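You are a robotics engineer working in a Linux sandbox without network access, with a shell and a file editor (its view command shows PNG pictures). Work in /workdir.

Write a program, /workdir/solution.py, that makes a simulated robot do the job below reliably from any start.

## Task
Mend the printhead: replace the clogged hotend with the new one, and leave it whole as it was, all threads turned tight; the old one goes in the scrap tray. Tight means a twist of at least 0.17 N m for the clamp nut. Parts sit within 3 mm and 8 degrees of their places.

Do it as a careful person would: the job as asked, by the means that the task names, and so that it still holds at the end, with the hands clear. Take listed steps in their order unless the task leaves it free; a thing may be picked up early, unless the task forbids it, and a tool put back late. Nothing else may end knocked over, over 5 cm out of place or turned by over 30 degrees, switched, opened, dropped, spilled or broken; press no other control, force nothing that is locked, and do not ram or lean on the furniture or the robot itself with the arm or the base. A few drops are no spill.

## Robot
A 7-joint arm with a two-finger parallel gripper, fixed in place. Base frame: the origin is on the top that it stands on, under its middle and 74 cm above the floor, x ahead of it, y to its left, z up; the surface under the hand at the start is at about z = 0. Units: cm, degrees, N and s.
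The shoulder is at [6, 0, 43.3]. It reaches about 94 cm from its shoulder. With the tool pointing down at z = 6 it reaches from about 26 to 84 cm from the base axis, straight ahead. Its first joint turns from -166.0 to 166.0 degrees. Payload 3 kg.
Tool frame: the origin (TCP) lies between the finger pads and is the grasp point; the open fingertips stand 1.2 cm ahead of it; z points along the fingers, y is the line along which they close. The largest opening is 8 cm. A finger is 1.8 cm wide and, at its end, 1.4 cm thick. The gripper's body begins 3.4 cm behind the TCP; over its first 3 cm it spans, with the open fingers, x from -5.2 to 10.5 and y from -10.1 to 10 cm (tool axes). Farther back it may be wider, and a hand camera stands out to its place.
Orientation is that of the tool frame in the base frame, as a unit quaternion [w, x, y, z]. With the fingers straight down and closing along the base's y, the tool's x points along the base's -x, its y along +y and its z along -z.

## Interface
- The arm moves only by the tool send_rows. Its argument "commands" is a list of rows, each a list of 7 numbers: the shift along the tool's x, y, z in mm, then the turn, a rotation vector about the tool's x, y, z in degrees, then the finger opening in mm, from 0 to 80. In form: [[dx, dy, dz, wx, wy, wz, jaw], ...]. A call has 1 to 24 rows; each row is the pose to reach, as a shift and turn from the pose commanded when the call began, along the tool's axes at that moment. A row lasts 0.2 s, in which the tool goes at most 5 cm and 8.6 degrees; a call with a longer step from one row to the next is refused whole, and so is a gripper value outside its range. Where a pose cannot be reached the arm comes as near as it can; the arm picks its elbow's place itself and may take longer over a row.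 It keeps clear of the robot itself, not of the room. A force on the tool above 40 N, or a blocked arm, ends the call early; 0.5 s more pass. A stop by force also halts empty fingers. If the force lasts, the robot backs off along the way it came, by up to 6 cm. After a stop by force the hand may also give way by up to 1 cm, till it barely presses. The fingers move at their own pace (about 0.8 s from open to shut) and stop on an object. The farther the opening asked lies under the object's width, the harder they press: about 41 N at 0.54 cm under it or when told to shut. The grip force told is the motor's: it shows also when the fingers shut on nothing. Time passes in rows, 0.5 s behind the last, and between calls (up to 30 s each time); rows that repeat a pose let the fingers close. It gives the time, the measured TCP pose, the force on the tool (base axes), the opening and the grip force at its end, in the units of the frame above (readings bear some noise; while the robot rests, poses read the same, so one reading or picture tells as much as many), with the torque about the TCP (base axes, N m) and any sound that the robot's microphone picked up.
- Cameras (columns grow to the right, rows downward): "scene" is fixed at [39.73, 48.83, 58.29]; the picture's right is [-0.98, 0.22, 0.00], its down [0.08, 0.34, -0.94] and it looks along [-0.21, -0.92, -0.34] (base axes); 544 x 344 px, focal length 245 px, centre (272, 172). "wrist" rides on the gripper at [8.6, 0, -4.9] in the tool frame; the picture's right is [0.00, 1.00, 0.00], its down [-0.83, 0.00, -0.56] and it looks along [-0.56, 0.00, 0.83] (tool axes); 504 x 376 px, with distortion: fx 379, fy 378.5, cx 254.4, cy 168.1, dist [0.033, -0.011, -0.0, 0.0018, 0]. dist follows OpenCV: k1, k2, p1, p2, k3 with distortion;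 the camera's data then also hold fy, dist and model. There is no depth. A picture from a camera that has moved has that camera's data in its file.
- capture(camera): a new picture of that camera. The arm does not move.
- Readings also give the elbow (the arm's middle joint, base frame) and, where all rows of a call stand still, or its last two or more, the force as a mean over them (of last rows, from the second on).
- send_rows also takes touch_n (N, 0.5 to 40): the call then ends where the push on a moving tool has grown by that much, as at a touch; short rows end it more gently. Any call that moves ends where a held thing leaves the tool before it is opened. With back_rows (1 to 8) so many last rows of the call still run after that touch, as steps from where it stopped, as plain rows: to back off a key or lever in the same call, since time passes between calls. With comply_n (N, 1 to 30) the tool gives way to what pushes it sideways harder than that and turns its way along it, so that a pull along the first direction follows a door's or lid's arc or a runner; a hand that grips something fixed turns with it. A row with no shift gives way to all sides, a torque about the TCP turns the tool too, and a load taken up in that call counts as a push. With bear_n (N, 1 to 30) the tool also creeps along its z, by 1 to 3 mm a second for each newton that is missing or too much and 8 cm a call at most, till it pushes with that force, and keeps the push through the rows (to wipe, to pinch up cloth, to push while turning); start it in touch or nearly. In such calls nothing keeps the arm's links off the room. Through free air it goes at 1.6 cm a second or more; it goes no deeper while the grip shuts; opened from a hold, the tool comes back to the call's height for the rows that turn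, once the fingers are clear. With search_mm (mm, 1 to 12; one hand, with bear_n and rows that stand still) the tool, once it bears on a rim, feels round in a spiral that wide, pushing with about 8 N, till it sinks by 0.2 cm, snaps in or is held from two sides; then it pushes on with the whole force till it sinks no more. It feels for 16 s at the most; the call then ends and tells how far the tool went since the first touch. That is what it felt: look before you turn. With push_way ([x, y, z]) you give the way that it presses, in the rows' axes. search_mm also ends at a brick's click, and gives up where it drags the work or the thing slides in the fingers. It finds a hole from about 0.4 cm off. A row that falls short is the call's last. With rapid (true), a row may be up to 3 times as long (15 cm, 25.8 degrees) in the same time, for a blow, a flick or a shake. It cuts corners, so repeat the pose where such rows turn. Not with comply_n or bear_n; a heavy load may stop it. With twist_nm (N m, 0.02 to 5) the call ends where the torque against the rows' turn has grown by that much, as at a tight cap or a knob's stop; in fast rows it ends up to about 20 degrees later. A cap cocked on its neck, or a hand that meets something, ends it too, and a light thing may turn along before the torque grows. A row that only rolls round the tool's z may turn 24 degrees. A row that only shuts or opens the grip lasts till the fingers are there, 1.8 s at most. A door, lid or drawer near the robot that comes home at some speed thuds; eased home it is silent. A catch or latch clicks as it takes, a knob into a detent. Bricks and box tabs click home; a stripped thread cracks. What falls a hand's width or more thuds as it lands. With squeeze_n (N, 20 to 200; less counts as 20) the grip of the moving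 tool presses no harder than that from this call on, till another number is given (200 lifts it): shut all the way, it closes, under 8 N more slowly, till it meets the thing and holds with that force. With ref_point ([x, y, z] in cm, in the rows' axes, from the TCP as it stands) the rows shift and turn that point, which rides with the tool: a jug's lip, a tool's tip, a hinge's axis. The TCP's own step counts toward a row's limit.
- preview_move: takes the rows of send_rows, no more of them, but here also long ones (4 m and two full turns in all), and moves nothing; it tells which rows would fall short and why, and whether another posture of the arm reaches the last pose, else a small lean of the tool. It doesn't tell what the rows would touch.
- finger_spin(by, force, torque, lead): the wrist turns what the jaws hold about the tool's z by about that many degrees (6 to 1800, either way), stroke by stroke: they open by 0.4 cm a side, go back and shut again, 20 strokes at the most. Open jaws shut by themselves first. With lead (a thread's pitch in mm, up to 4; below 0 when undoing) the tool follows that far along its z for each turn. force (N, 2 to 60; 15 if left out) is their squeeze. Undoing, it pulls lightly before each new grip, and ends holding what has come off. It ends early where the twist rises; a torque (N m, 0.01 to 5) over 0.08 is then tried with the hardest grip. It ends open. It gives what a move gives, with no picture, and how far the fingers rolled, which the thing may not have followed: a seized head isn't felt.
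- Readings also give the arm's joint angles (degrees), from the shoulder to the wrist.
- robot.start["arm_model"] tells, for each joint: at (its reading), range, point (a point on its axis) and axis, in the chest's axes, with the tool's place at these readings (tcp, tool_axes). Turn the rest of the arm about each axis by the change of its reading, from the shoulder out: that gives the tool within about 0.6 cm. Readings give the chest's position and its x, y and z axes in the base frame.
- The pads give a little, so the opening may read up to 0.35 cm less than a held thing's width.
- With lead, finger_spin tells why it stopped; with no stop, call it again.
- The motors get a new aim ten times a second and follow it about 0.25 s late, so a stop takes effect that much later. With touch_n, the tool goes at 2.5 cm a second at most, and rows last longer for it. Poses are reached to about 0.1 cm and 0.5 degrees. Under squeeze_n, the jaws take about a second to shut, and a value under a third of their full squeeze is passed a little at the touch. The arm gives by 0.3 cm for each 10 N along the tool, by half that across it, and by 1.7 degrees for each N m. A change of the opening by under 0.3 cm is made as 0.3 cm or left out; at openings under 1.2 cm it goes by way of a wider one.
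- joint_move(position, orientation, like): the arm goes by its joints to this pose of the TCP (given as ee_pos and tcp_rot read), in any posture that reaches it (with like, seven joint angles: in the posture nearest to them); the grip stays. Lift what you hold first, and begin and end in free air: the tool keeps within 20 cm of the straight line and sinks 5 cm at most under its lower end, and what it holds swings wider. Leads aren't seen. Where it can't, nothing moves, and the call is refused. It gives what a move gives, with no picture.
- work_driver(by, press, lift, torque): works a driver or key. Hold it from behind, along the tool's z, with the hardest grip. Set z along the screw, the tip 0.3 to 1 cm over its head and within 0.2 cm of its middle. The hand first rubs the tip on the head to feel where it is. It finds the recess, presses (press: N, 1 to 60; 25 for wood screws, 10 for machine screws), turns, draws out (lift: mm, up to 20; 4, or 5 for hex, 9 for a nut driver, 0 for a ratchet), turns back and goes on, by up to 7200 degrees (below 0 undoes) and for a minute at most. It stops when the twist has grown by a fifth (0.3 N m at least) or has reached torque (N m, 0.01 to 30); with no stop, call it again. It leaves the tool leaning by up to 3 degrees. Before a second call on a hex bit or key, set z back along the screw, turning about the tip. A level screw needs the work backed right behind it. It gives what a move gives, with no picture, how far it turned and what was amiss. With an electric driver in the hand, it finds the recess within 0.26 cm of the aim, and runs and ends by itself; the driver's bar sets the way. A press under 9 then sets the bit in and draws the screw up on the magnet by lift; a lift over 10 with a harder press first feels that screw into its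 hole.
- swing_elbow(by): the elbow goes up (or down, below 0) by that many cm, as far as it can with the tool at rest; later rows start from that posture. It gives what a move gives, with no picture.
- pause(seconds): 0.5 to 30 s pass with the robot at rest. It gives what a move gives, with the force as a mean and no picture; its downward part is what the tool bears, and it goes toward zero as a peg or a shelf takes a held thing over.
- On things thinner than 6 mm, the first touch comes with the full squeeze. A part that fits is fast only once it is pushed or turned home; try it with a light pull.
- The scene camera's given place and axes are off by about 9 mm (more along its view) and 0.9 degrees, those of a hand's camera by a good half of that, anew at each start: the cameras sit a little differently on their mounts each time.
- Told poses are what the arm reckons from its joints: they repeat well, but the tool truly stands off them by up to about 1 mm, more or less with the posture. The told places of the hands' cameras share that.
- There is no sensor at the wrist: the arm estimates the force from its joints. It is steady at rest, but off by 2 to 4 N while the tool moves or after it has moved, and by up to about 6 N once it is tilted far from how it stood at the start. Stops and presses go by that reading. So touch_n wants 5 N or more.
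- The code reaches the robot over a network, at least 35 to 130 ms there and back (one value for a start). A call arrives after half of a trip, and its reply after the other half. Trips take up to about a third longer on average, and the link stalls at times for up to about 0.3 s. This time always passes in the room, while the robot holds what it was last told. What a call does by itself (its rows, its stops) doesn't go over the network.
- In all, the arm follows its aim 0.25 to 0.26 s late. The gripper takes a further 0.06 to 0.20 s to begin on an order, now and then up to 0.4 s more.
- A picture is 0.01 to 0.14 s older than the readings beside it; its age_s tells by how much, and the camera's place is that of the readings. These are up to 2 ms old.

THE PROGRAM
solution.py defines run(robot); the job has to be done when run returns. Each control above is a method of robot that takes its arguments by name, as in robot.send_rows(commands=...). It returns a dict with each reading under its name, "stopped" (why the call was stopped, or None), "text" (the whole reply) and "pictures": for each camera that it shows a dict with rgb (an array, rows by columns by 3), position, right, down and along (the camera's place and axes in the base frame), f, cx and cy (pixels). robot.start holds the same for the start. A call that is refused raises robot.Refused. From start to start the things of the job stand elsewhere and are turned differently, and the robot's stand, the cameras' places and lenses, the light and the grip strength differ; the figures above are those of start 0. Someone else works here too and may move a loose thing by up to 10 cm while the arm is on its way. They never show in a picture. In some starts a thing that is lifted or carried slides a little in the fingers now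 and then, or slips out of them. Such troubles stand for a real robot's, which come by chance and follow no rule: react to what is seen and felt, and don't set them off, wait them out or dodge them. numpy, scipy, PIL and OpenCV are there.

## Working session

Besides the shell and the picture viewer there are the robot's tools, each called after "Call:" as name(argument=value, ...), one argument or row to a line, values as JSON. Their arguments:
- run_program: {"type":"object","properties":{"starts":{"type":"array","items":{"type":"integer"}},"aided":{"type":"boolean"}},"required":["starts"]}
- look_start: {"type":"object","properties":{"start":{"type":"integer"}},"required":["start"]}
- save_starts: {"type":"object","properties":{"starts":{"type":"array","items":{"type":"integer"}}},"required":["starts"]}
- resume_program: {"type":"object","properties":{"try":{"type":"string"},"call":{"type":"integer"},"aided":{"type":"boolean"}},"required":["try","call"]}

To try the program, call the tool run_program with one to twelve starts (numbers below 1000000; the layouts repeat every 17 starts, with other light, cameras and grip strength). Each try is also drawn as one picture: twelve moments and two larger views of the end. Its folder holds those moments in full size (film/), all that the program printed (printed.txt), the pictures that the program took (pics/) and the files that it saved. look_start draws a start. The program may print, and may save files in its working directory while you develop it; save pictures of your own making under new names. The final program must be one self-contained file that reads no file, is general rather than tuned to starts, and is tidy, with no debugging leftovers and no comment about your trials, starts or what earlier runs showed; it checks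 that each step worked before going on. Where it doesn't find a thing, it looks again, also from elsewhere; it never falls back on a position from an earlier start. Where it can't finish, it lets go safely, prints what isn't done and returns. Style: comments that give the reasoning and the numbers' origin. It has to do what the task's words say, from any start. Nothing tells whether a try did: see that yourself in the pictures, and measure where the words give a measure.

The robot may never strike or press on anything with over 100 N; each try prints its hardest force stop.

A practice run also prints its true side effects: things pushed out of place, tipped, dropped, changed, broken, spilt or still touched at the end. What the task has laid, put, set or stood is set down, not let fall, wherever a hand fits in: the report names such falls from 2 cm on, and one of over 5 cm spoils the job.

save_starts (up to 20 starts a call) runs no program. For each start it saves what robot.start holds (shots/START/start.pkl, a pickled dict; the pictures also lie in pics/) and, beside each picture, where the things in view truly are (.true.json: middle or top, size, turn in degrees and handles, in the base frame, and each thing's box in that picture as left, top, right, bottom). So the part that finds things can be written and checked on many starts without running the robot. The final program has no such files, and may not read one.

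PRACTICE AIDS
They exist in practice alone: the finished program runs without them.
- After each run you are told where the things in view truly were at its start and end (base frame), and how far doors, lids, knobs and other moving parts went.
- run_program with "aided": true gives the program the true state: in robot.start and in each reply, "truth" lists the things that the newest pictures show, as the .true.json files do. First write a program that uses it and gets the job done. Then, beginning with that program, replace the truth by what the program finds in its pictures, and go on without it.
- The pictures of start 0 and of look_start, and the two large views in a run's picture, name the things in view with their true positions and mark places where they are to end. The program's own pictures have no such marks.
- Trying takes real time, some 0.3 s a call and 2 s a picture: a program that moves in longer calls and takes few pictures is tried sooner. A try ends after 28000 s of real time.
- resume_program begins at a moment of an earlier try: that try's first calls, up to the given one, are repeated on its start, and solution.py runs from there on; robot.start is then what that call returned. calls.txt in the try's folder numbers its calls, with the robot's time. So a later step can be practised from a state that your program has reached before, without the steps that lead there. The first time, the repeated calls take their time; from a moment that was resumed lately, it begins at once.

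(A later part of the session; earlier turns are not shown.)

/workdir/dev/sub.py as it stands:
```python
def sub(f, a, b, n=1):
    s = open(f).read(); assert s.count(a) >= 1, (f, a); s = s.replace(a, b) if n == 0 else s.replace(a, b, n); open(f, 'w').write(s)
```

```bash
cd /workdir/dev; cat p6_job.py
```

```text
# --------------------------------------------------------------------- job


# A way to hold a thing: the tool's pose in its frame, what the fingers then measure, and the opening to come with.
Grip = namedtuple("Grip", "hold width jaw")


class Part:
    """How a thing is recognised and handled.

    `grips` has the usual grip first, then those for turning it over. `yaws` are the turns that look different,
    `stances` the ways it can rest, and `twins` the turns that keep its outline. From `sure` on a fit's merit counts.
    At `entry` over its seat it can first touch the head; below `home` it is past all that it could perch on.
    """

    def __init__(self, grips, yaws, sure, stances=(), twins=(), entry=0.0, home=0.3):
        self.grips, self.yaws, self.sure, self.entry, self.home = grips, yaws, sure, entry, home
        self.stances, self.twins = [np.eye(4), *stances], [np.eye(4), *twins]
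        self.hold, self.width, self.jaw = grips[0]


def turns_about(height, turns):
    return [pose((0, 0, height), turn) @ upright(z=-height) for turn in turns]


def hotend(jaw, sure):
    return Part([Grip(upright(0, 0.4, 1.9, -90) @ DOWN, 2.08, jaw)], range(0, 360, 10), sure,
                twins=turns_about(1.1, [(0, 90, 0), (0, 180, 0), (0, -90, 0)]), entry=2.0)


# The fingertips reach 1.2 cm past the tool's origin; each usual grip leaves them 3 mm or more over what lies beneath.
# Hotends are held by the fins, with the nozzle toward the camera; the bar a little off its middle, clear of the stud.
# To be turned over, the cover is held by a corner, where its walls are whole and the hand can swing round it.
HALF_TURNS = 180 * np.eye(3)
PARTS = {
    COVER: Part([Grip(upright(0, 0, 3.9) @ DOWN, 5.55, 7.4),
                 *(Grip(upright(s * 3.4, 0, z), 5.55, 7.4) for s in BOTH for z in (1.2, 3.7)),
                 *(Grip(pose((s * 3.7, t * 1.8, 2.445), (90, 0, 0)), 4.85, 7.0) for s in BOTH for t in BOTH)],
                range(0, 180, 10), 0.55, [pose((0, 2.445, 2.76), (90, 0, 0)), pose((-2.445, 0, 4.58), (0, 90, 0))],
                turns_about(2.445, HALF_TURNS), entry=0.9),
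    NUT: Part([Grip(upright(0, 0, 1.55) @ DOWN, 2.42, 4.0), Grip(upright(0, 0, 0.89), 2.42, 4.0)],
              [0], 0.5, [upright(yaw=yaw) @ pose((-0.89, 0, 1.224), (0, 90, 0)) for yaw in range(0, 180, 15)],
              turns_about(0.89, HALF_TURNS[:1]), entry=1.1, home=0.9),
    BAR: Part([Grip(upright(-0.5, 0, 1.5) @ DOWN, 1.25, 3.0), Grip(upright(0, 0, 0.5, 90), 6.7, 8.0)],
              range(0, 180, 10), 0.45, [pose((0, 0.5, 0.762), (90, 0, 0))], turns_about(0.5, HALF_TURNS), entry=2.1),
    OLD: hotend(3.6, 0.33),
    NEW: hotend(3.8, 0.36),
    TRAY: Part([Grip(DOWN, 0, 0)], range(0, 180, 10), 0.5, twins=[upright(yaw=180)]),
}
ASKEW = np.array([1, 1, 1, 15, 15, 15.0])  # The doubt about a thing that may lie anyhow.


def lying(place):
    """The doubt about a thing that can only slide and turn on what it rests on, in its own axes."""
    up = np.abs(place[2, :3]).round()
    return np.r_[1 - up, 10 * up]


def foot(name, place):
    return carry(place, SHAPES[name].corners)[:, 2].min()


def middle_of(name, place):
    corners = SHAPES[name].corners
    return carry(place, (corners.min(0) + corners.max(0)) / 2)


def lookout(point, heading, height):
    """The tool pose at this height that shows the point just above the picture's middle, clear of the fingers."""
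    back = 0.5 * (height + 4.9 - point[2]) - 8.6  # The camera rides 8.6 cm out and 4.9 cm up, and looks inward.
    spot = carry(upright(*point[:2], 0, heading), (back, 0, 0))
    spot *= np.clip(norm(spot), 33, 76) / norm(spot)
    roll = wrist_roll(upright(*spot, heading) @ DOWN)
    return upright(*spot[:2], height, heading + roll - np.clip(roll, -150, 150)) @ DOWN


class Eyes:
    """Finds the things with the wrist camera, and moves the hand clear of them."""

    HIGH = 38  # From here on up the whole hand passes over the leaflet.

    def __init__(self, robot):
        self.robot, self.arm = robot, Arm(robot)
        self.mount = Mount(inv(self.arm.pose) @ camera_pose(robot.start["pictures"]["wrist"]), np.ones(6))
        self.bench = None
        self.held, self.in_hand = None, None

    @property
    def places(self):
        return self.bench.places

    def picture(self):
        picture = self.robot.capture(camera="wrist")["pictures"]["wrist"]
        if self.held:
            self.places[self.held] = self.arm.pose @ self.in_hand
        return View(picture, self.arm.pose, self.mount, self.arm.opening)

    def look_at(self, point, heading, height):
        self.travel(lookout(point, heading, height))
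        return self.picture()

    def find_head(self):
        """The scene camera gives a hint; the wrist camera looks there, and then along the whole bench."""
        scene = self.robot.start["pictures"]["scene"]
        view = View(scene, camera_pose(scene), Mount(np.eye(4)))
        guesses = search(view, SHUT_HEAD, np.zeros(3), 88, range(0, 360, 15))
        _, hint = best_fit([view], SHUT_HEAD, guesses, [2, 2, 0, 0, 0, 10], reaches=(3, 2, 1.5))
        spots = [] if hint is None else [hint[:3, 3]]
        spots += [carry(upright(yaw=turn), (58, 0, 0)) for turn in range(-100, 101, 25)]
        self.arm.jaw = 8.0
        self.arm.shift(UP * (self.HIGH - self.arm.pose[2, 3]))
        for spot in spots:
            self.arm.swing(lookout(spot, azimuth(spot) + 180, self.HIGH))
            view = self.picture()
            guesses = search(view, SHUT_HEAD, spot, 40, range(0, 360, 10))
            merit, head = best_fit([view], SHUT_HEAD, guesses, [2, 2, 1.5, 1, 1, 10])
            if merit > 0.5:  # The leaflet's drawings of the head reach 0.35.
                return upright(*head[:2, 3], 0, yaw_of(head))
        raise Trouble("the printhead is nowhere to be seen")

    def survey(self):
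        """Finds the head, the camera's true place on the hand, the loose things and the free bench."""
        head, views = self.find_head(), []
        # Turning the hand swings the mount's error round with it, which sets it apart from the head's place.
        for spot, turn, height in (((8, -6), -90, self.HIGH), ((0, 1), -90, 20), ((0, 1), 0, 14), ((0, 1), 90, 20),
                                   ((0, -8), 90, self.HIGH), ((-10, -6), 0, self.HIGH)):
            self.arm.go(self.arm.way_to(lookout(carry(head, (*spot, 3)), yaw_of(head) + turn, height), 12))
            views.append(self.picture())
        self.bench = Bench(self.calibrate(views, head))
        for name in (NEW, TRAY):
            if not self.find(name, views, head[:3, 3], 45):
                self.look_around(name, head[:3, 3])
        for view in views:
            self.bench.carve(view)

    def calibrate(self, views, head):
        """Corrects the camera's mount, which is off by up to 1.5 cm, and returns the head's place."""
        rows, seen, good = [], [], []
        for view in views:
            guesses = search(view, SHUT_HEAD, head[:3, 3], 5, [yaw_of(head)]) + [head]
            merit, place = best_fit([view], SHUT_HEAD, guesses, [2, 2, 2, 2, 2, 3], reaches=(20, 12, 8, 5, 3, 2))
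            if merit > 0.5:  # Each view shows the head off its true place by the mount's shift.
                rows.append(np.c_[np.eye(3)[:, :2], -view.camera[:3, :3]])
                seen.append(place[:3, 3])
                good.append(view)
        if len(good) < 4:
            raise Trouble("too few pictures show the printhead clearly")
        x, y, *shift = np.linalg.lstsq(np.vstack(rows), np.concatenate(seen), rcond=None)[0]
        self.mount.frame = self.mount.frame @ pose(shift)
        return fit(good, SHUT_HEAD, upright(x, y, 0, yaw_of(head)), [1, 1, 0, 0, 0, 3],
                   reaches=(14, 10, 7, 5, 3, 2, 1.5, 1.5), calibrate=True)

    def find(self, name, views, middle, radius):
        """Searches the pictures for a thing that stands on the bench. All views that have the place in sight get a say."""
        shape, part, screens = SHAPES[name], PARTS[name], self.bench.screens(name)
        best, where = part.sure, None
        for view in views:
            guesses = search(view, shape, middle * (1, 1, 0), radius, part.yaws, screens)
            merit, place = best_fit([view], shape, guesses, lying(np.eye(4)), screens)
            if merit < part.sure:
                continue
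            others = [other for other in views if other is not view
                      and other.shows(carry(place, shape.corners), screens).mean() > 0.9]
            merit = np.mean([merit] + [best_fit([other], shape, [place], lying(place) / 5, screens)[0] for other in others])
            if merit > best:
                best, where = merit, place
        if where is not None:
            self.enter(name, where)
        return where is not None

    def enter(self, name, place, views=()):
        """Notes a thing's place, as the likeliest of its twins.

        The details in the views count most, some 40 points for the cover's vents. Then a low thing must rest on
        the bench, and should be turned much as it was. Only the cover and the nut have a true top and bottom.
        """
        was, screens = self.places.get(name, place), self.bench.screens(name)

        def likely(twin):
            low = foot(name, twin)
            return (evidence(views, SHAPES[name], twin, screens) - 60 * abs(low) * (low < 0.5)
                    + 4 * np.sum(was[:3, :3] * twin[:3, :3]) + 20 * twin[2, 2] * (name not in (COVER, NUT)))

        place = max((place @ twin for twin in PARTS[name].twins), key=likely)
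        if name == NUT:  # It is round: its x is taken to lie along the head's, or to point up if it is on its rim.
            toward = place[:3, :3].T @ (UP if abs(place[2, 2]) < 0.9 else self.places[HEAD][:3, 0])
            place = place @ upright(yaw=np.degrees(np.arctan2(toward[1], toward[0])))
        if foot(name, place) < 0.2 and slant(place) < 6:
            place = upright(*place[:2, 3], 0, yaw_of(place))
        self.places[name] = place

    def look_around(self, name, middle):
        """Looks for a thing from high up, over where it was and then on all sides of that."""
        head = self.places[HEAD]
        for x, y, turn in ((0, 0, 0), (0, 0, -90), (0, 0, 90), (18, 0, -90), (0, -20, 0), (-20, 0, 0), (10, 14, 0)):
            spot = middle + head[:3, :3] @ (x, y, 0)
            self.arm.shift(UP * (self.HIGH - self.arm.pose[2, 3]))
            self.arm.go(self.arm.way_to(lookout(spot, yaw_of(head) + turn, self.HIGH), 12))
            view = self.picture()
            if self.find(name, [view], spot, 35):
                self.bench.carve(view)
                return
        raise Trouble(f"the {name} is nowhere to be seen")

    def inspect(self, name, spot, radius):
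        """Looks near a spot for a part at any height and slant. One picture leaves its distance open; three settle it."""
        shape, part, screens = SHAPES[name], PARTS[name], self.bench.screens(name)
        head = self.places[HEAD]
        self.arm.jaw = 8.0  # Wide open, the fingers hide least.
        views = [self.look_at(spot, yaw_of(head) + turn, spot[2] + 11 + 0.7 * radius) for turn in (-80, 0, 80)]
        guesses = [self.places[name], head @ SEATS[name]]
        on_head = self.bench.room(self.bench.relief(name, margin=radius), spot[None] * (1, 1, 0)) < 0
        for view, z in product(views, np.arange(0, 6 if on_head else 1, 1.1)):
            guesses += search(view, shape, np.r_[spot[:2], z], radius, part.yaws, screens, part.stances)[:3]
        merit, place = best_fit(views, shape, guesses, ASKEW, screens)
        if merit < 0.65 * part.sure:  # One view in three may be blocked.
            return False
        self.enter(name, place, views)
        self.enter(name, fit(views, shape, self.places[name], ASKEW / 3, screens, (3, 2, 1.5)), views)
        return True

    def check_on(self, name):
        """Finds exactly how a part lies: where it is thought to be, else in ever wider rounds."""
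        if not self.inspect(name, middle_of(name, self.places[name]), 3):
            self.find_fallen(name)

    def find_fallen(self, name):
        last = upright(*self.places[name][:2, 3], 2, yaw_of(self.places[HEAD]))
        for x, y in ((0, 0), (0, -22), (22, 0), (-22, 0), (20, -22), (-20, -22), (0, 18)):
            if (self.inspect(name, carry(last, (x, y, 0)), 16)
                    and self.inspect(name, middle_of(name, self.places[name]), 2)):
                return
        raise Trouble(f"the {name} is nowhere to be seen")

    def still_there(self, name, view, within):
        """Whether a thing on the bench lies that near to where it was thought to; its place is brought up to date."""
        was = self.places[name]
        merit, place = best_fit([view], SHAPES[name], [was], lying(was) / 2, self.bench.screens(name))
        if merit < 0.75 * PARTS[name].sure:  # Where a thing is expected, less will do than in a search.
            return False
        self.enter(name, place)
        return norm((self.places[name] - was)[:3, 3]) < within

    def locate(self, name):
        """Looks at a loose thing from above, until it is seen to stay in one place."""
        for _ in range(6):
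            place = self.places[name]
            spot, standing = middle_of(name, place), np.allclose(place[2], (0, 0, 1, 0))
            heading = split(place @ PARTS[name].hold)[0] if standing else yaw_of(self.places[HEAD])
            view = self.look_at(spot, heading, spot[2] + 13)
            if self.still_there(name, view, 0.6):
                return
            if standing and self.find(name, [view], spot, 15):
                continue
            if name == TRAY:
                self.look_around(name, spot)
            else:
                self.find_fallen(name)
        raise Trouble(f"the {name} can't be made out for sure")

    def see_head(self, view):
        """Refits the head. The tool's own error changes with the arm's posture, so this is done at each seat."""
        screens = self.bench.screens(HEAD)
        head = fit([view], SHAPES[HEAD], self.places[HEAD], [0.2, 0.2, 0, 0, 0, 0.5], screens, (5, 3, 2, 1.5))
        if agreement(view, SHAPES[HEAD], head, screens)[0] < 0.35:
            raise Trouble("the printhead doesn't look as it should")
        for name, seat in SEATS.items():
            if name in self.places and np.allclose(self.places[name], self.places[HEAD] @ seat):
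                self.places[name] = head @ seat
        self.places[HEAD] = head

    def travel(self, goal):
        """Goes up, across and down to a pose, no higher than hand and load need to clear what is below."""
        arm = self.arm
        points = np.vstack([BODY, fingertips(max(arm.jaw, arm.opening))])
        if self.held:
            shape = SHAPES[self.held]
            points = np.vstack([points, carry(self.in_hand, np.vstack([shape.corners, shape.skin]))])
        turn = abs(wrist_roll(goal) - wrist_roll(arm.pose)) + 2 * norm(split(goal)[1] - split(arm.pose)[1])
        across = norm((goal - arm.pose)[:2, 3]) + turn / 8
        if across < 0.8:
            arm.go([goal], step=1.5)
            return
        relief = self.bench.relief(self.held, margin=1.0)
        way = [arm.pose, *arm.way_to(goal, int(across) + 1)]
        needs = np.array([tool[2, 3] + 0.7 - self.bench.room(relief, carry(tool, points)) for tool in way])
        # The way is smoothed to slopes of 1 in 1, and stays level for 2 cm on both sides of a high spot.
        apart = np.abs(np.subtract.outer(np.arange(len(way)), np.arange(len(way))))
        heights = np.minimum((needs - np.maximum(apart - 2, 0)).max(1), self.HIGH)
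        way = [raised(tool, max(height - tool[2, 3], 0)) for tool, height in zip(way, heights)]
        arm.go(way[:-1:2] + [way[-1], goal], step=2.5)
```

```bash
cd /workdir/dev; cat p7_job.py
```

```text
def squared(tool, place, hold):
    """How a thing sits in the shut fingers: the pads centre it and square it up; its shift along them and pitch stay."""
    off = inv(tool) @ place @ hold
    return pose(off[:3, 3] * (1, 0, 1), (0, np.degrees(np.arctan2(off[0, 2], off[2, 2])), 0)) @ inv(hold)


def landing(name, in_hand):
    """The best way to leave a thing on flat bench from this hold, as (cost, its pose over the spot).

    Upright is best. An overturned cover or nut gets there in two quarter turns, by way of standing on its end.
    The hand's body limits the lean, so the thing may be let go up to 0.8 cm high and 15 degrees short.
    """
    best = np.inf, None
    hand = np.vstack([BODY, fingertips(8)])
    for lean in range(-70, 71, 2):
        tool = DOWN @ pose(turn=(0, lean, 0))
        place = tool @ in_hand
        short, cost = min((slant(place), 0), (np.degrees(np.arccos(min(abs(place[2, 0]), 1))), 10))
        if short > 15:
            continue
        gap = max(foot(name, place) + 0.15 - carry(tool, hand)[:, 2].min(), 0)
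        cost += short / 5 + 3 * gap + abs(lean) / 40
        if gap < 0.8 and cost < best[0]:
            best = cost, pose(np.r_[-middle_of(name, place)[:2], gap - foot(name, place)]) @ place
    return best


class Hands(Eyes):
    """Picks the parts up and puts them down."""

    def __init__(self, robot):
        super().__init__(robot)
        self.grip, self.first_hold = None, None  # The grip in use, and `in_hand` as seen right after it shut.

    def hand_room(self, relief, tool):
        return self.bench.room(relief, carry(tool, BODY))

    def grasps(self, name):
        """Ways to take a thing from where it lies, as (tool pose, grip, room for the hand), the best first.

        The usual grip is best. Where the hand has no room or reach for it, it is turned round or leant.
        The pads always close along a level line, which should be level in the thing too, so as not to wrench it.
        """
        part, place = PARTS[name], self.places[name]
        relief, floor, found = self.bench.relief(name), foot(name, place), []
        for grip, turn in product(part.grips, range(-180, 180, 30 if name == NUT else 180)):
            usual, grip = grip is part.grips[0], grip._replace(hold=grip.hold @ upright(yaw=turn))
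            line, tips = place @ grip.hold, fingertips(grip.jaw)
            if abs(line[2, 1]) > 0.6 or (usual and slant(place) > 45):
                continue
            level = upright(*line[:3, 3], np.degrees(np.arctan2(line[0, 1], -line[1, 1]))) @ DOWN
            for lean in range(-24, 25, 12) if usual else range(-48, 49, 6):
                tool = level @ pose(turn=(0, lean, 0)) @ upright(z=0 if usual else -0.3)
                tool = raised(tool, max(floor + 0.15 - carry(tool, tips)[:, 2].min(), 0))
                if not reachable(tool) or carry(inv(tool) @ place, SHAPES[name].corners)[:, 2].min() < -3.1:
                    continue
                room, tip_room = self.hand_room(relief, tool), self.bench.room(relief, carry(tool, tips))
                cost = (abs(turn) / 180 + abs(lean) / 25 + 2 * (not usual) + 8 * abs(line[2, 1])
                        + (15 - 5 * room) * (room < 0.15) + 3 * max(-tip_room, 0)
                        + landing(name, self.in_grip(name, tool, grip))[0])
                if cost < np.inf:
                    found.append((cost, (tool, grip, room)))
        return ranked(found)

    def in_grip(self, name, tool, grip):
        in_hand = squared(tool, self.places[name], grip.hold)
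        if name == NUT:  # It is round, so the line that the pads close along may be taken as its y.
            in_hand = in_hand @ upright(yaw=np.degrees(np.arctan2(in_hand[1, 0], -in_hand[1, 1])))
        return in_hand

    def close_on(self, name, grip):
        """Grips a thing; true if it is held."""
        if not self.arm.grip(grip.width):
            return False
        self.held, self.grip = name, grip
        self.in_hand = self.first_hold = self.in_grip(name, self.arm.pose, grip)
        if self.well_held():
            self.see_held(self.picture())
            self.first_hold = self.in_hand
        return True

    def see_held(self, view):
        """Measures where along the pads the thing sits. To this camera a slide toward the tips looks the same."""
        name, tool = self.held, self.arm.pose
        shape, screens = SHAPES[name], self.bench.screens(name)
        doubt = np.r_[np.abs(self.in_hand[:3, :3].T).round() @ (0.2, 0.02, 0), 0, 0, 0]
        shifts = np.array([0, -0.25, 0.25, -0.5, 0.5, -0.8, 0.8])
        places = [fit([view], shape, tool @ upright(x) @ self.in_hand, doubt, screens, (8, 5, 3, 2, 1.5)) for x in shifts]
        merits = [agreement(view, shape, place, screens)[0] for place in places]
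        self.places[name] = places[np.argmax(merits - 0.08 * (shifts != 0))]  # A slide has to be plain to count.
        self.in_hand = inv(tool) @ self.places[name]

    def well_held(self):
        """Whether the thing is in the usual hold and hasn't slid. At rest its measured place varies by 0.3 mm."""
        off = self.in_hand @ PARTS[self.held].hold
        return norm(off[:3, 3]) < 0.45 and norm(turn_of(off)) < 3 and norm((self.in_hand - self.first_hold)[:3, 3]) < 0.1

    def let_go(self):
        """Opens the fingers by just enough, and draws them back along their own line."""
        name, self.held = self.held, None
        self.places[name] = self.arm.pose @ self.in_hand
        self.arm.release(self.grip.jaw)
        self.arm.go([self.arm.pose @ upright(z=-4)], step=1.0)

    def lift_out(self):
        """Lifts the held part straight up, till it is off whatever it may sit on or in."""
        name = self.held
        low = foot(name, self.arm.pose @ self.in_hand)
        by = max(SEATS[name][2, 3] + PARTS[name].entry + 0.7 - low, 0.8) if low > 2 else 1.5
        if not self.arm.shift(UP * by, step=0.25):
            raise Trouble(f"the {name} is stuck")

    def pick_up(self, name):
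        """Takes hold of a loose thing. It may be moved while the hand comes, so it is watched to the last."""
        arm, failed, cover_moved = self.arm, 0, name == COVER
        for _ in range(10):
            self.locate(name)
            choices = (choice for choice in self.grasps(name)[:40] if arm.can_reach(choice[0]))
            tool, grip, room = next(islice(choices, failed, None), (None, None, None))
            if tool is None:
                break
            if room < 0.15 and not cover_moved and norm((self.places[COVER] - tool)[:2, 3]) < 16:
                self.pick_up(COVER)
                self.lift_out()
                self.park()
                cover_moved = True
                continue
            grasp, arm.jaw = inv(self.places[name]) @ tool, grip.jaw
            self.travel(raised(tool, 3 + max(-room, 0)))
            if not self.still_there(name, self.picture(), 0.3):
                continue
            tool = self.places[name] @ grasp
            arm.go([raised(tool, 2.5 + max(-room, 0))])
            if arm.feel(tool, step=0.4 if room > 0.5 else 0.2) < 0.4 and self.close_on(name, grip):
                return
            failed += 1
            arm.release(grip.jaw)
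            arm.go([raised(tool, 5)], step=1.0)
            self.check_on(name)
        raise Trouble(f"the {name} can't be picked up")

    def parking(self, name, rest):
        """The nearest place on bare bench where the held thing can be left so, and taken up again.

        Things keep 9 cm apart, for the fingers. The cover is tall enough to meet the hand's body, and a leaning
        hand is wide, so these want 20 cm.
        """
        head, shape, arm = self.places[HEAD], SHAPES[name], self.arm
        ground, relief = self.bench.relief(name, margin=2.5), self.bench.relief(name, margin=1.5)
        wide, choices = name == COVER or slant(rest) > 1.5, []
        for x, y in product(range(-28, 29, 2), range(-32, 11, 2)):
            spot = head @ upright(x, y)
            cost = norm((x, y)) / 2 + norm((spot - arm.pose)[:2, 3]) / 2
            for other, place in self.places.items():
                if other != name and place[2, 3] < 6 * (other == COVER) + 1.5:
                    cost += 3 * max((20 if wide or other == COVER else 9) - norm((spot - place)[:2, 3]), 0)
            for turn in range(0, 360, 30):
                swing = wrap(yaw_of(spot) + turn - split(arm.pose)[0])
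                choices.append((cost + abs(swing) / 15, spot @ upright(yaw=turn) @ rest))
        for place in ranked(choices):
            tools = [place @ inv(self.in_hand)] + [place @ PARTS[name].hold] * int(slant(rest) < 20)
            if (all(reachable(tool, spare=4) for tool in tools)
                    and self.bench.room(ground, carry(place, shape.corners) * (1, 1, 0)) >= 0
                    and all(self.hand_room(relief, tool) > 0.1 for tool in tools)
                    and all(arm.can_reach(tool) for tool in tools)):
                return place
        raise Trouble(f"there is no free spot for the {name}")

    def set_down(self, place, beyond=1.0):
        """Lowers the held thing to this place, or up to `beyond` lower, until it is felt to stand, and lets go.

        It may have slid down in the fingers, so the last 1.5 cm are made by feel.
        """
        tool = place @ inv(self.in_hand)
        self.travel(raised(tool, 1.5))
        if self.arm.feel(raised(tool, -beyond)) - beyond > 1.2:
            raise Trouble(f"something is in the way of the {self.held}")
        self.let_go()

    def park(self):
        """Leaves the held thing on the bench; true if it stands there upright."""
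        name = self.held
        _, rest = landing(name, self.in_hand)
        if rest is None:
            raise Trouble(f"the {name} can't be set down from this hold")
        place = self.parking(name, rest)
        if slant(rest) < 1.5 and foot(name, rest) < 0.05:
            self.set_down(place)
            self.places[name] = upright(*place[:2, 3], 0, yaw_of(place))
            self.locate(name)
        else:
            self.set_down(place, beyond=0.0)
            self.check_on(name)
        return slant(self.places[name]) < 6

    def recover(self):
        """After a slip: sets down whatever the fingers still pinch, and finds where the part has come to lie."""
        arm, name = self.arm, self.held
        self.places[name], self.held = arm.pose @ self.in_hand, None
        arm.set_jaw(0.0)
        if arm.opening > 0.3:
            arm.feel(raised(arm.pose, 1.5 - arm.pose[2, 3]))
            arm.release(self.grip.jaw)
        arm.shift(UP * 8, step=1.0)
        self.find_fallen(name)


class Job(Hands):
    """The steps of the repair. Each one is checked, and begun again from what is seen if it didn't work."""

    TRIES = 8

    def seat(self, name):
        return self.places[HEAD] @ SEATS[name]

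    def off_seat(self, name):
        """How far a part is from its seat: sideways, upward and in degrees."""
        off = inv(self.seat(name)) @ self.places[name]
        return norm(off[:2, 3]), off[2, 3], slant(off) if name == NUT else norm(turn_of(off))

    def seated(self, name):
        """Looks whether a part sits in its seat: it must show there, and no better anywhere close by."""
        tool = self.seat(name) @ PARTS[name].hold
        view = self.look_at(tool[:3, 3] - UP, split(tool)[0], 14)
        self.see_head(view)
        shape, seat, screens = SHAPES[name], self.seat(name), self.bench.screens(name)
        merit, _ = best_fit([view], shape, [seat], [0.05, 0.05, 0, 0, 0, 0.5], screens, (3, 2, 1.5))
        other, _ = best_fit([view], shape, [raised(seat, z) for z in (0, 0.5, 1)], [0.3, 0.3, 1, 8, 8, 3], screens)
        if merit < PARTS[name].sure or merit < 0.82 * other:  # More freedom alone gains a fit up to a tenth.
            self.check_on(name)
            aside, above, turned = self.off_seat(name)
            if aside > 0.2 or above > 0.25 or turned > 4:
                return False
        self.places[name] = self.seat(name)
        return True

    def in_tray(self):
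        inside = carry(inv(self.places[TRAY]) @ self.places[OLD], SHAPES[OLD].corners)
        return np.abs(inside[:, :2]).max() < 6.1 and inside[:, 2].mean() < 2.2  # Lying flat, its axis is 1.5 cm up.

    def grip_in_head(self, name):
        """Grips a part that is in or just over its seat; true if it is held."""
        arm, part = self.arm, PARTS[name]
        arm.jaw = part.jaw
        tool = upright(*(self.places[name] @ part.hold)[:3, 3], split(self.seat(name) @ part.hold)[0]) @ DOWN
        self.travel(raised(tool, 3))
        arm.go([raised(tool, 2.5)])
        if arm.feel(tool, step=0.4) < 0.4 and self.close_on(name, part.grips[0]):
            return True
        arm.release(part.jaw)
        arm.go([raised(tool, 5)], step=1.0)
        self.check_on(name)
        return False

    def unscrew(self):
        """Turns the nut till it has come off; its thread has a pitch of 1 mm and is six turns long."""
        self.held = None
        for _ in range(6):
            self.arm.spin(by=-1800, force=30, lead=-1.0)
            if "come off" in self.arm.stopped:
                break
        else:
            raise Trouble("the clamp nut doesn't come off")
        tool = self.arm.pose
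        self.places[NUT] = upright(*tool[:2, 3], SEATS[NUT][2, 3] + PARTS[NUT].entry, split(tool)[0])
        if not self.close_on(NUT, PARTS[NUT].grips[0]):
            raise Trouble("the clamp nut is not in the fingers")

    def take(self, name):
        """Gets a part into the fingers, out of the head or from wherever else it lies."""
        aside, _, turned = self.off_seat(name)
        if aside > 0.3 or turned > 6 or not self.grip_in_head(name):
            self.pick_up(name)
        if name == NUT and self.off_seat(NUT)[0] < 0.3:
            self.unscrew()
        self.lift_out()

    def scrap(self):
        """Lays the held hotend in the middle of the tray, leaning the hand as far as the reach calls for."""
        for _ in range(3):
            relief, middle = self.bench.relief(OLD), self.places[TRAY][:3, 3]
            found = []
            for turn in range(0, 360, 45):
                for lean in range(0, 33, 4):
                    # The nozzle points the camera's way and rises with it. The tray has 1.9 cm to spare at each end.
                    place = (upright(*middle, azimuth(middle)) @ upright(-min(lean / 8, 1.5), 0, 0, turn + 90)
                             @ pose(turn=(-lean, 0, 0)) @ upright(z=-1.1))
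                    place = raised(place, 0.4 - carry(place, SHAPES[OLD].corners)[:, 2].min())
                    tool = place @ inv(self.in_hand)
                    if reachable(tool) and self.hand_room(relief, tool) > 0.3:
                        found.append((lean + abs(wrist_roll(tool) - self.arm.roll) / 60, place))
            if not found:
                raise Trouble("the scrap tray is out of reach")
            place = min(found, key=lambda entry: entry[0])[1]
            self.travel(raised(place, 4) @ inv(self.in_hand))
            if self.still_there(TRAY, self.picture(), 0.8):
                break
            self.locate(TRAY)
            if norm(self.places[TRAY][:3, 3] - middle) < 0.8:
                break
        self.set_down(place)
        self.check_on(OLD)

    def remove(self, name):
        """Takes a part off the head: the clogged hotend to the tray, any other to the bench."""
        self.seated(name)
        for _ in range(self.TRIES):
            try:
                self.take(name)
                if name == OLD:
                    self.scrap()
                elif self.park():
                    return
            except Slipped:
                self.recover()
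            if name == OLD and self.in_tray():
                return
        raise Trouble(f"the {name} doesn't stay where it is put")

    def line_up(self, name, height):
        """Brings the held part over its seat, going by pictures that show both. Returns the tool's pose at the seat."""
        goal = self.seat(name) @ inv(self.in_hand)
        for _ in range(3):
            self.travel(raised(goal, height))
            view = self.picture()
            self.see_head(view)
            self.see_held(view)
            goal = self.seat(name) @ inv(self.in_hand)
            if norm((goal - self.arm.pose)[:2, 3]) < 0.1:
                break
        return goal

    def insert(self, name):
        """Lowers the held part into its seat; true if it went in. The seats leave about 0.6 mm of play."""
        arm, part = self.arm, PARTS[name]
        # The cover has to pass over the clamp, 4.3 cm high, before it comes to its guides.
        for height in [5] * (name == COVER) + [part.entry + 0.5]:
            if not self.well_held():
                return False
            goal = self.line_up(name, height)
        if not self.well_held():
            return False
        arm.go([raised(goal, part.entry + 0.5)])
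        arm.heard = ""
        arm.feel(raised(goal, -0.5), step=0.1)
        for _ in range(2):
            if arm.pose[2, 3] - goal[2, 3] > part.home:
                arm.feel_round()
        return arm.pose[2, 3] - goal[2, 3] < part.home

    def tighten(self):
        """Runs the nut down its thread and pulls it tight; true if that was felt and seen.

        The wrist reads a twist only roughly, so it is asked for half as much again as the 0.17 N m needed.
        A last short turn makes sure: at 0.3 N m or so the pads slide on the knurl, which spares the thread.
        """
        arm, turned = self.arm, 0
        hold = self.seat(NUT) @ PARTS[NUT].hold
        self.held, self.places[NUT] = None, self.seat(NUT)
        for _ in range(5):
            turned += arm.spin(by=1800, force=30, lead=1.0, torque=0.25)
            if arm.stopped:
                break
            arm.shift(hold[:3, 3] + UP * max(0.65 - turned / 3600, 0.05) - arm.pose[:3, 3])  # The strokes drift.
        tight = "twist" in arm.stopped
        arm.release(PARTS[NUT].jaw)
        arm.shift(UP * 3, step=1.0)
        if not (self.seated(NUT) and tight and self.grip_in_head(NUT)):
            return False
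        arm.follow([arm.pose @ upright(yaw=15)])
        self.let_go()
        if "crack" in arm.heard:
            raise Trouble("the clamp's thread cracked")
        return True

    def snap(self):
        """Presses the cover till its clips are heard to take; they need up to 25 N. Each step adds some 2.5 N."""
        arm = self.arm
        for _ in range(16):
            if "snap" in arm.heard or arm.push > 32:
                break
            arm.shift(-UP * 0.12)
        for _ in range(16):
            if arm.push < 6:
                break
            arm.shift(UP * 0.12)
        self.let_go()
        return self.seated(COVER) and "snap" in arm.heard

    def install(self, name):
        """Puts a part into the head and makes it fast. If it doesn't go in, it is set down and gripped anew."""
        for _ in range(self.TRIES):
            try:
                self.take(name)
                if not self.insert(name):
                    self.lift_out()
                    self.park()
                elif name == NUT:
                    if self.tighten():
                        return
                elif name == COVER:
                    if self.snap():
                        return
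                else:
                    self.let_go()
                    if self.seated(name):
                        return
            except Slipped:
                self.recover()
        raise Trouble(f"the {name} doesn't go home")

    def stand_clear(self):
        """Sets down what is still held, on the bench or else where it is, and lifts the open hand away."""
        arm = self.arm
        try:
            if self.held:
                self.lift_out()
                self.park()
        except (Trouble, self.robot.Refused):
            arm.width = None
            arm.feel(raised(arm.pose, 1.5 - arm.pose[2, 3]), step=0.3)
        arm.release(max(arm.jaw, min(arm.opening + 1.5, 8)))
        arm.shift(UP * max(25 - arm.pose[2, 3], 0), step=2.0)


def run(robot):
    job = Job(robot)
    steps = [("find the things", job.survey),
             *((f"take out the {name}", partial(job.remove, name)) for name in (COVER, NUT, BAR, OLD)),
             *((f"put in the {name}", partial(job.install, name)) for name in (NEW, BAR, NUT, COVER))]
    try:
        while steps:
            steps[0][1]()
            steps.pop(0)
        print("The new hotend is in, the clamp is tight, the cover is on and the old hotend lies in the tray.")
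    except (Trouble, robot.Refused) as trouble:
        print(f"Stopped, because {trouble}. Not done: {'; '.join(what for what, _ in steps)}.")
    job.stand_clear()
```

```bash
cd /workdir/dev; cat dbg.py sim.py v.py sub.py mk.sh; ls /workdir /workdir/dev
```

```text
# ======================= development aids (not part of the final program)
import pickle, functools, traceback
np.set_printoptions(precision=2, suppress=True, linewidth=200)
SHOTS = []; TAG = ['']; LAST = {}
HALF_ = {COVER: 2.9, NUT: .7, BAR: .5, NEW: 1.1, OLD: 1.1}
def say(*a): print(*[np.round(x, 2) if isinstance(x, (float, np.floating)) else x for x in a])
def pz(T): return np.r_[T[:3, 3] * 10, turn_of(T)].round(1)
_picture = Eyes.picture
def picture(self):
    cap = self.robot.capture; got = {}
    class R:
        def __getattr__(s, k): return getattr(rob, k)
        def capture(s, **k): got['r'] = cap(**k); return got['r']
    rob = self.robot; self.robot = R()
    try: v = _picture(self)
    finally: self.robot = rob
    p = dict(got['r']['pictures']['wrist']); p.update(name='/'.join(TAG[1:]), truth=got['r'].get('truth'), tool=self.arm.pose, opening=self.arm.opening, mount=self.mount.frame,
        places=dict(self.places) if self.bench else None, held=self.held, in_hand=self.in_hand, call=LAST.get('n'), joints=got['r']['joint angles'])
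    p['rgb'] = cv2.imencode('.png', p['rgb'])[1]
    SHOTS.append(p); return v
Eyes.picture = picture
def traced(cls, name, after=None):
    f = getattr(cls, name)
    @functools.wraps(f)
    def g(self, *a, **k):
        TAG.append(name + ''.join(':' + x.split()[-1][:3] + x[0] for x in a if isinstance(x, str)))
        try:
            r = f(self, *a, **k)
            if after: after(self, r, *a)
            return r
        finally: TAG.pop()
    setattr(cls, name, g)
MER = []
_best = best_fit
def best_fit(*a, **k):
    r = _best(*a, **k); MER.append(round(float(r[0]), 2)); return r
def mer(n): return MER[-n:]
def rel(self, n): return pz(inv(SEATS[n]) @ inv(self.places[HEAD]) @ self.places[n])
def loc(self, n): T = inv(self.places[HEAD]) @ self.places[n]; return np.r_[T[:3, 3], yaw_of(T)].round(1)
def idx(): return f'#{len(SHOTS) - 1} c{LAST.get("n")}'
traced(Eyes, 'survey', lambda s, r: (say('survey', s.places[HEAD][:2, 3], yaw_of(s.places[HEAD]), 'new', loc(s, NEW), 'tray', loc(s, TRAY)), pickle.dump(s.bench.others, open('others.pkl', 'wb'))))
traced(Eyes, 'still_there', lambda s, r, n, *a: (r and MER[-1] > PARTS[n].sure) or say(' there', idx(), n, r, mer(1), loc(s, n)))
traced(Eyes, 'find', lambda s, r, n, *a: TAG[1] == 'survey' or say(' FIND', idx(), n, r, mer(3), loc(s, n) if r else ''))
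traced(Eyes, 'inspect', lambda s, r, n, *a: (r and 'scrap' in TAG) or say(' INSPECT', idx(), n, r, a[1], mer(1), (inv(s.places[HEAD]) @ np.r_[middle_of(n, s.places[n]), 1])[:3].round(1), 'up', s.places[n][2, :3], 'foot', foot(n, s.places[n])))
traced(Hands, 'close_on', lambda s, r, n, g: (r and s.well_held()) or say(' GRIP', idx(), n, r, s.arm.opening, 'lean', split(s.arm.pose)[1].round(0), g.hold[:3, 3]))
traced(Hands, 'see_held', lambda s, r, *a: s.well_held() or say(' HELD', idx(), s.held, 'hand', pz(s.in_hand @ PARTS[s.held].hold), 'first', pz(s.first_hold @ PARTS[s.held].hold)))
traced(Job, 'seated', lambda s, r, n: (r and MER[-2] > PARTS[n].sure + 0.03 and MER[-2] > .87 * MER[-1]) or say(' seated', idx(), n, r, mer(2)))
traced(Arm, 'feel', lambda s, r, *a: (TAG[-2][:6] == 'insert' and say(' insert', TAG[-2][7:], f'c{LAST.get("n")}', r - .5)) or (TAG[-2][:4] in ('park', 'scra') and abs(r - 1.03) > .15 and say(' DOWN', TAG[1], idx(), r - 1)))
traced(Arm, 'spin', lambda s, r: s.stopped and 'come off' not in s.stopped and say(' spin', f'c{LAST.get("n")}', r, s.pose[2, 3], s.stopped[:60].replace('the twist at the wrist rose to the torque asked for','ok')))
traced(Job, 'insert', lambda s, r, n: r or say(' NOT IN', idx(), n, pz(inv(s.seat(n)) @ s.arm.pose @ s.in_hand)))
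for n in ('remove', 'install', 'unscrew', 'scrap', 'line_up', 'park', 'pick_up', 'locate', 'tighten', 'snap', 'recover'):
    traced(Job, n)
class Counted:
    def __init__(s, r): s._r = r; LAST['n'] = 0
    def __getattr__(s, k):
        f = getattr(s._r, k)
        if not callable(f) or isinstance(f, type): return f
        def g(**kw):
            LAST['n'] += 1; o = f(**kw)
            if k == 'preview_move':
                if 'fall short' in o['text']: say('  PREVIEW', TAG[-1], o['text'][:130])
                return o
            if 'out of reach' in o['text']: say('  REACH', '/'.join(TAG[1:]), o['ee_pos'], o['joint angles'], [l for l in o['text'].split('\n') if 'out of reach' in l])
            pass; LAST['reply'] = o
            if o.get('heard') and not (o['heard'] == 'pop' and LAST['n'] < 30): say('  HEARD', f'c{LAST["n"]}', o['heard'], o.get('contact_force')[2])
            if o.get('stopped') and 'as was asked' not in o['stopped'] and 'it sank' not in o['stopped'] and k == 'send_rows': say('  STOP', '/'.join(TAG[1:]), f'c{LAST["n"]}', o['ee_pos'], o['contact_force'], o['stopped'][:60])
            return o
        return g
_run = run
def run(robot):
    try: _run(Counted(robot))
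    except Exception: print(traceback.format_exc()[-900:])
    finally: say('twist', np.abs([p['joints'] for p in SHOTS]).max(0)[[2, 4]]); pickle.dump(SHOTS, open('shots.pkl', 'wb'))
from v import *
class FakeArm(Arm):
    def __init__(s,T,opening): s.pose=T; s.opening=opening; s.jaw=0; s.roll=wrist_roll(T); s.width=None; s.ways=[]; s.stopped=''; s.heard=''
    def follow(s,way,step=3,**k): s.ways.append(way); s.pose=way[-1]; s.roll=wrist_roll(s.pose); return True
def jobat(r,i):
    S=loadrun(r); p=S[i]; j=Job.__new__(Job); j.arm=FakeArm(p['tool'],p['opening']); j.mount=Mount(p['mount'])
    j.bench=Bench(p['places'][HEAD]); j.bench.places=dict(p['places']); j.bench.corner=S[7]['places'][HEAD][:2,3]-55
    j.bench.others=pickle.load(open(f'/workdir/runs/{r}/others.pkl','rb')); j.held,j.in_hand=p['held'],p['in_hand']; j.first_hold=j.in_hand
    return j,S
def show(way):
    for T in way: h,t=split(T); print(T[:3,3],round(wrap(h)),t.round(0),round(wrist_roll(T)))
"""v.py run idx,list [cols] [scale] [raw]: pictures of a dev run with the believed places drawn in"""
import pickle,glob,time,sys
for f in sorted(glob.glob('/workdir/dev/p[1-7]_*.py')): exec(open(f).read())
from mont import mont
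np.set_printoptions(precision=2,suppress=True,linewidth=200)
def loadrun(r):
    S=pickle.load(open(f'/workdir/runs/{r}/shots.pkl','rb'))
    for p in S: p['rgb']=cv2.imdecode(p['rgb'],1)
    return S
def viewof(S,i): return View(S[i],S[i]['tool'],Mount(S[-1]['mount']),S[i]['opening'])
def overlay(p,v,items,sc=1.5):
    im=cv2.resize(p['rgb'],None,fx=sc,fy=sc,interpolation=cv2.INTER_CUBIC)
    for k,(sh,T) in enumerate(items):
        i=v.edges_of(sh,T,items[:k]+items[k+1:])
        for u in v.project(carry(T,sh.points[i]))[0]: cv2.circle(im,tuple(np.round(((u+.5)*sc-.5)*4).astype(int)),2,(0,255,0),-1,cv2.LINE_AA,2)
    return im
def pz(T): return np.r_[T[:3, 3] * 10, turn_of(T)].round(1)
if __name__=='__main__':
    ims=[]; sc=float(sys.argv[3]) if len(sys.argv)>3 else 1
    for spec in sys.argv[1].split('+'):
        r,idx=spec.split(':'); S=loadrun(r)
        for i in map(int,idx.split(',')):
            p=S[i]; items=[] if len(sys.argv)>4 or not p['places'] else [(SHAPES[n],T) for n,T in p['places'].items()]
            im=overlay(p,viewof(S,i),items,sc); cv2.putText(im,f"{r[-2:]} #{i} {p['name']}",(4,14),0,0.45,(255,255,0),1); ims.append(im)
    mont(ims,'/workdir/pics/m.png',int(sys.argv[2]) if len(sys.argv)>2 else 3)
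def sub(f, a, b, n=1):
    s = open(f).read(); assert s.count(a) >= 1, (f, a); s = s.replace(a, b) if n == 0 else s.replace(a, b, n); open(f, 'w').write(s)
#!/bin/sh
# mk.sh [extra files]: dev build
cd /workdir/dev; cat p[1-9]_*.py "$@" > ../solution.py; python3 -m pyflakes ../solution.py 2>/dev/null; python3 -c "compile(open('../solution.py').read(),'s','exec')"
/workdir:
dev
pics
runs
shots
solution.py
start0

/workdir/dev:
ba.py
cal.pkl
chk.py
dbg.py
dims.pkl
dims.py
e1.py
e10.py
e2.py
e3.py
e4.py
e5.py
e6.py
e7.py
e8.py
e9.py
geo.py
keep_solution.py
lib0.py
lib1.py
m0.npy
m1.npy
mk.sh
models_par.py
mont.py
old
p1_core.py
p2_things.py
p3_view.py
p4_arm.py
p5_bench.py
p6_job.py
p7_job.py
r2.py
rect.py
sim.py
sub.py
t0.py
t1.py
t10.py
t11.py
t2.py
t3.py
t4.py
t5.py
t6.py
t7.py
t8.py
t9.py
v.py
x1.py
```

Call:
run_program(
  starts=[51,52,45,47],
)

```text
start 51: the program crashed; ended at 6 s after 4 calls; force stops 0; side effects: none; picture: runs/019_start51/film.png
truly, at the start (base frame, cm): new hotend middle [42.4, -30.0, 1.1], turned -142.0 degrees; fan cover middle [55.0, -32.0, 5.1], turned 180.0 degrees; scrap tray top [84.0, -34.0, 0.4], turned 180.0 degrees
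truly, at the end (base frame, cm): new hotend middle [42.4, -30.0, 1.1], turned -142.0 degrees; fan cover middle [55.0, -32.0, 5.1], turned 180.0 degrees; clogged hotend middle [55.0, -30.4, 3.3], turned 180.0 degrees; scrap tray top [84.0, -34.0, 0.4], turned 180.0 degrees
Traceback (most recent call last):
  File "solution.py", line 1553, in run
    try: _run(Counted(robot))
         ~~~~^^^^^^^^^^^^^^^^
  File "solution.py", line 1475, in run
    steps[0][1]()
    ~~~~~~~~~~~^^
  File "solution.py", line 1510, in g
    r = f(self, *a, **k)
  File "solution.py", line 872, in survey
    head, views = self.find_head(), []
                  ~~~~~~~~~~~~~~^^
  File "solution.py", line 863, in find_head
    view = self.picture()
  File "solution.py", line 1500, in picture
    places=dict(self.places) if self.bench else None, held=self.held, in_hand=self.in_hand, call=LAST.get('n'), joints=got['r']['joint angles'])
                                                                                                                       ~~~~~~~~^^^^^^^^^^^^^^^^
KeyError: 'joint angles'

Traceback (most recent call last):
  File "solution.py", line 1555, in run
    finally: say('twist', np.abs([p['joints'] for p in SHOTS]).max(0)[[2, 4]]); pickle.dump(SHOTS, open('shots.pkl', 'wb'))
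                          ~~~~~~~~~~~~~~~~~~~~~~~~~~~~~~~~~~~~~~~~^^^
ValueError: zero-size array to reduction operation maximum which has no identity

start 52: the program crashed; ended at 6 s after 4 calls; force stops 0; side effects: none; picture: runs/019_start52/film.png
truly, at the start (base frame, cm): new hotend middle [21.2, 36.5, 1.1], turned -114.0 degrees; fan cover middle [22.0, 50.0, 5.1], turned -90.0 degrees; clogged hotend middle [20.4, 50.0, 3.3], turned -90.0 degrees; scrap tray top [24.0, 79.0, 0.4], turned -90.0 degrees; printhead leaflet middle [44.3, 42.5, 13.3], turned -100.0 degrees; test cube middle [56.0, 10.0, 1.3], turned -70.0 degrees; test cube middle [53.0, 4.0, 1.3], turned -25.0 degrees; printed pot middle [57.0, -6.0, 3.5], turned -90.0 degrees
truly, at the end (base frame, cm): new hotend middle [21.2, 36.5, 1.1], turned -114.0 degrees; fan cover middle [22.0, 50.0, 5.1], turned -90.0 degrees; clogged hotend middle [20.4, 50.0, 3.3], turned -90.0 degrees; scrap tray top [24.0, 79.0, 0.4], turned -90.0 degrees; printhead leaflet middle [44.3, 42.5, 13.3], turned -100.0 degrees
Traceback (most recent call last):
  File "solution.py", line 1553, in run
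    try: _run(Counted(robot))
         ~~~~^^^^^^^^^^^^^^^^
  File "solution.py", line 1475, in run
    steps[0][1]()
    ~~~~~~~~~~~^^
  File "solution.py", line 1510, in g
    r = f(self, *a, **k)
  File "solution.py", line 872, in survey
    head, views = self.find_head(), []
                  ~~~~~~~~~~~~~~^^
  File "solution.py", line 863, in find_head
    view = self.picture()
  File "solution.py", line 1500, in picture
    places=dict(self.places) if self.bench else None, held=self.held, in_hand=self.in_hand, call=LAST.get('n'), joints=got['r']['joint angles'])
                                                                                                                       ~~~~~~~~^^^^^^^^^^^^^^^^
KeyError: 'joint angles'

Traceback (most recent call last):
  File "solution.py", line 1555, in run
    finally: say('twist', np.abs([p['joints'] for p in SHOTS]).max(0)[[2, 4]]); pickle.dump(SHOTS, open('shots.pkl', 'wb'))
                          ~~~~~~~~~~~~~~~~~~~~~~~~~~~~~~~~~~~~~~~~^^^
ValueError: zero-size array to reduction operation maximum which has no identity

start 45: the program crashed; ended at 5 s after 3 calls; force stops 0; side effects: none; picture: runs/019_start45/film.png
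truly, at the start (base frame, cm): new hotend middle [11.2, -30.4, 1.1], turned 172.0 degrees; fan cover middle [16.3, -47.4, 5.1], turned 135.0 degrees; clogged hotend middle [17.4, -46.2, 3.3], turned 135.0 degrees; scrap tray top [35.4, -69.3, 0.4], turned 135.0 degrees; scrap tray middle [35.4, -69.3, 1.3], turned 135.0 degrees
truly, at the end (base frame, cm): new hotend middle [11.2, -30.4, 1.1], turned 172.0 degrees; fan cover middle [16.3, -47.4, 5.1], turned 135.0 degrees; clogged hotend middle [17.4, -46.2, 3.3], turned 135.0 degrees; scrap tray top [35.4, -69.3, 0.4], turned 135.0 degrees
Traceback (most recent call last):
  File "solution.py", line 1553, in run
    try: _run(Counted(robot))
         ~~~~^^^^^^^^^^^^^^^^
  File "solution.py", line 1475, in run
    steps[0][1]()
    ~~~~~~~~~~~^^
  File "solution.py", line 1510, in g
    r = f(self, *a, **k)
  File "solution.py", line 872, in survey
    head, views = self.find_head(), []
                  ~~~~~~~~~~~~~~^^
  File "solution.py", line 863, in find_head
    view = self.picture()
  File "solution.py", line 1500, in picture
    places=dict(self.places) if self.bench else None, held=self.held, in_hand=self.in_hand, call=LAST.get('n'), joints=got['r']['joint angles'])
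                                                                                                                       ~~~~~~~~^^^^^^^^^^^^^^^^
KeyError: 'joint angles'

Traceback (most recent call last):
  File "solution.py", line 1555, in run
    finally: say('twist', np.abs([p['joints'] for p in SHOTS]).max(0)[[2, 4]]); pickle.dump(SHOTS, open('shots.pkl', 'wb'))
                          ~~~~~~~~~~~~~~~~~~~~~~~~~~~~~~~~~~~~~~~~^^^
ValueError: zero-size array to reduction operation maximum which has no identity

start 47: the program crashed; ended at 5 s after 3 calls; force stops 0; side effects: none; picture: runs/019_start47/film.png
truly, at the start (base frame, cm): new hotend middle [35.8, 24.2, 1.1], turned -80.0 degrees; fan cover middle [32.0, 45.0, 5.1], turned -90.0 degrees; clogged hotend middle [30.4, 45.0, 3.3], turned -90.0 degrees; scrap tray top [34.0, 74.0, 0.4], turned -90.0 degrees; scrap tray middle [34.0, 74.0, 1.3], turned -90.0 degrees
truly, at the end (base frame, cm): new hotend middle [35.8, 24.2, 1.1], turned -80.0 degrees; fan cover middle [32.0, 45.0, 5.1], turned -90.0 degrees; clogged hotend middle [30.4, 45.0, 3.3], turned -90.0 degrees; scrap tray top [34.0, 74.0, 0.4], turned -90.0 degrees
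Traceback (most recent call last):
  File "solution.py", line 1553, in run
    try: _run(Counted(robot))
         ~~~~^^^^^^^^^^^^^^^^
  File "solution.py", line 1475, in run
    steps[0][1]()
    ~~~~~~~~~~~^^
  File "solution.py", line 1510, in g
    r = f(self, *a, **k)
  File "solution.py", line 872, in survey
    head, views = self.find_head(), []
                  ~~~~~~~~~~~~~~^^
  File "solution.py", line 863, in find_head
    view = self.picture()
  File "solution.py", line 1500, in picture
    places=dict(self.places) if self.bench else None, held=self.held, in_hand=self.in_hand, call=LAST.get('n'), joints=got['r']['joint angles'])
                                                                                                                       ~~~~~~~~^^^^^^^^^^^^^^^^
KeyError: 'joint angles'

Traceback (most recent call last):
  File "solution.py", line 1555, in run
    finally: say('twist', np.abs([p['joints'] for p in SHOTS]).max(0)[[2, 4]]); pickle.dump(SHOTS, open('shots.pkl', 'wb'))
                          ~~~~~~~~~~~~~~~~~~~~~~~~~~~~~~~~~~~~~~~~^^^
ValueError: zero-size array to reduction operation maximum which has no identity
```

```bash
cd /workdir/dev; python3 - <<'E'
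from sub import sub
sub('dbg.py',"joints=got['r']['joint angles']","joints=LAST['joints']")
sub('dbg.py',"            pass; LAST['reply'] = o\n","            LAST['reply'] = o; LAST['joints'] = o.get('joint angles') or LAST.get('joints')\n")
E
./mk.sh dbg.py; grep -rn "fall short" /workdir/runs/*/printed.txt | head -5 | cut -c1-400; cat /workdir/runs/019_start51/calls.txt
```

```text
/workdir/runs/018_start52/printed.txt:2:{'stopped': None, 'text': "would fall short: row 13, 14, 15, 16 (row 13: the arm would meet the robot's body; short by 1.4 cm and 0.0 degrees; another posture of the arm reaches the last pose)", 'would fall short': "row 13, 14, 15, 16 (row 13: the arm would meet the robot's body; short by 1.4 cm and 0.0 degrees; another posture of the arm reaches the last po
/workdir/runs/018_start52/printed.txt:16:6 34 -90 would fall short: row 1 (row 1: the arm would meet the robot's body; short by 8.4 cm and 0.0 degrees; another posture of the arm reaches the last pose)
/workdir/runs/018_start52/printed.txt:17:6 34 0 would fall short: row 1 (row 1: the arm would meet the robot's body; short by 8.3 cm and 87.0 degrees; another posture of the arm reaches the last pose)
/workdir/runs/018_start52/printed.txt:18:6 34 180 would fall short: row 1 (row 1: the arm would meet the robot's body; short by 8.3 cm and 87.0 degrees; another posture of the arm reaches the last pose)
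/workdir/runs/018_start52/printed.txt:19:0 40 -90 would fall short: row 1 (row 1: the arm would meet the robot's body; short by 6.7 cm and 0.0 degrees; another posture of the arm reaches the last pose)
1 2.1 s send_rows
2 3.6 s joint_move
3 5.7 s joint_move
4 5.8 s capture
```

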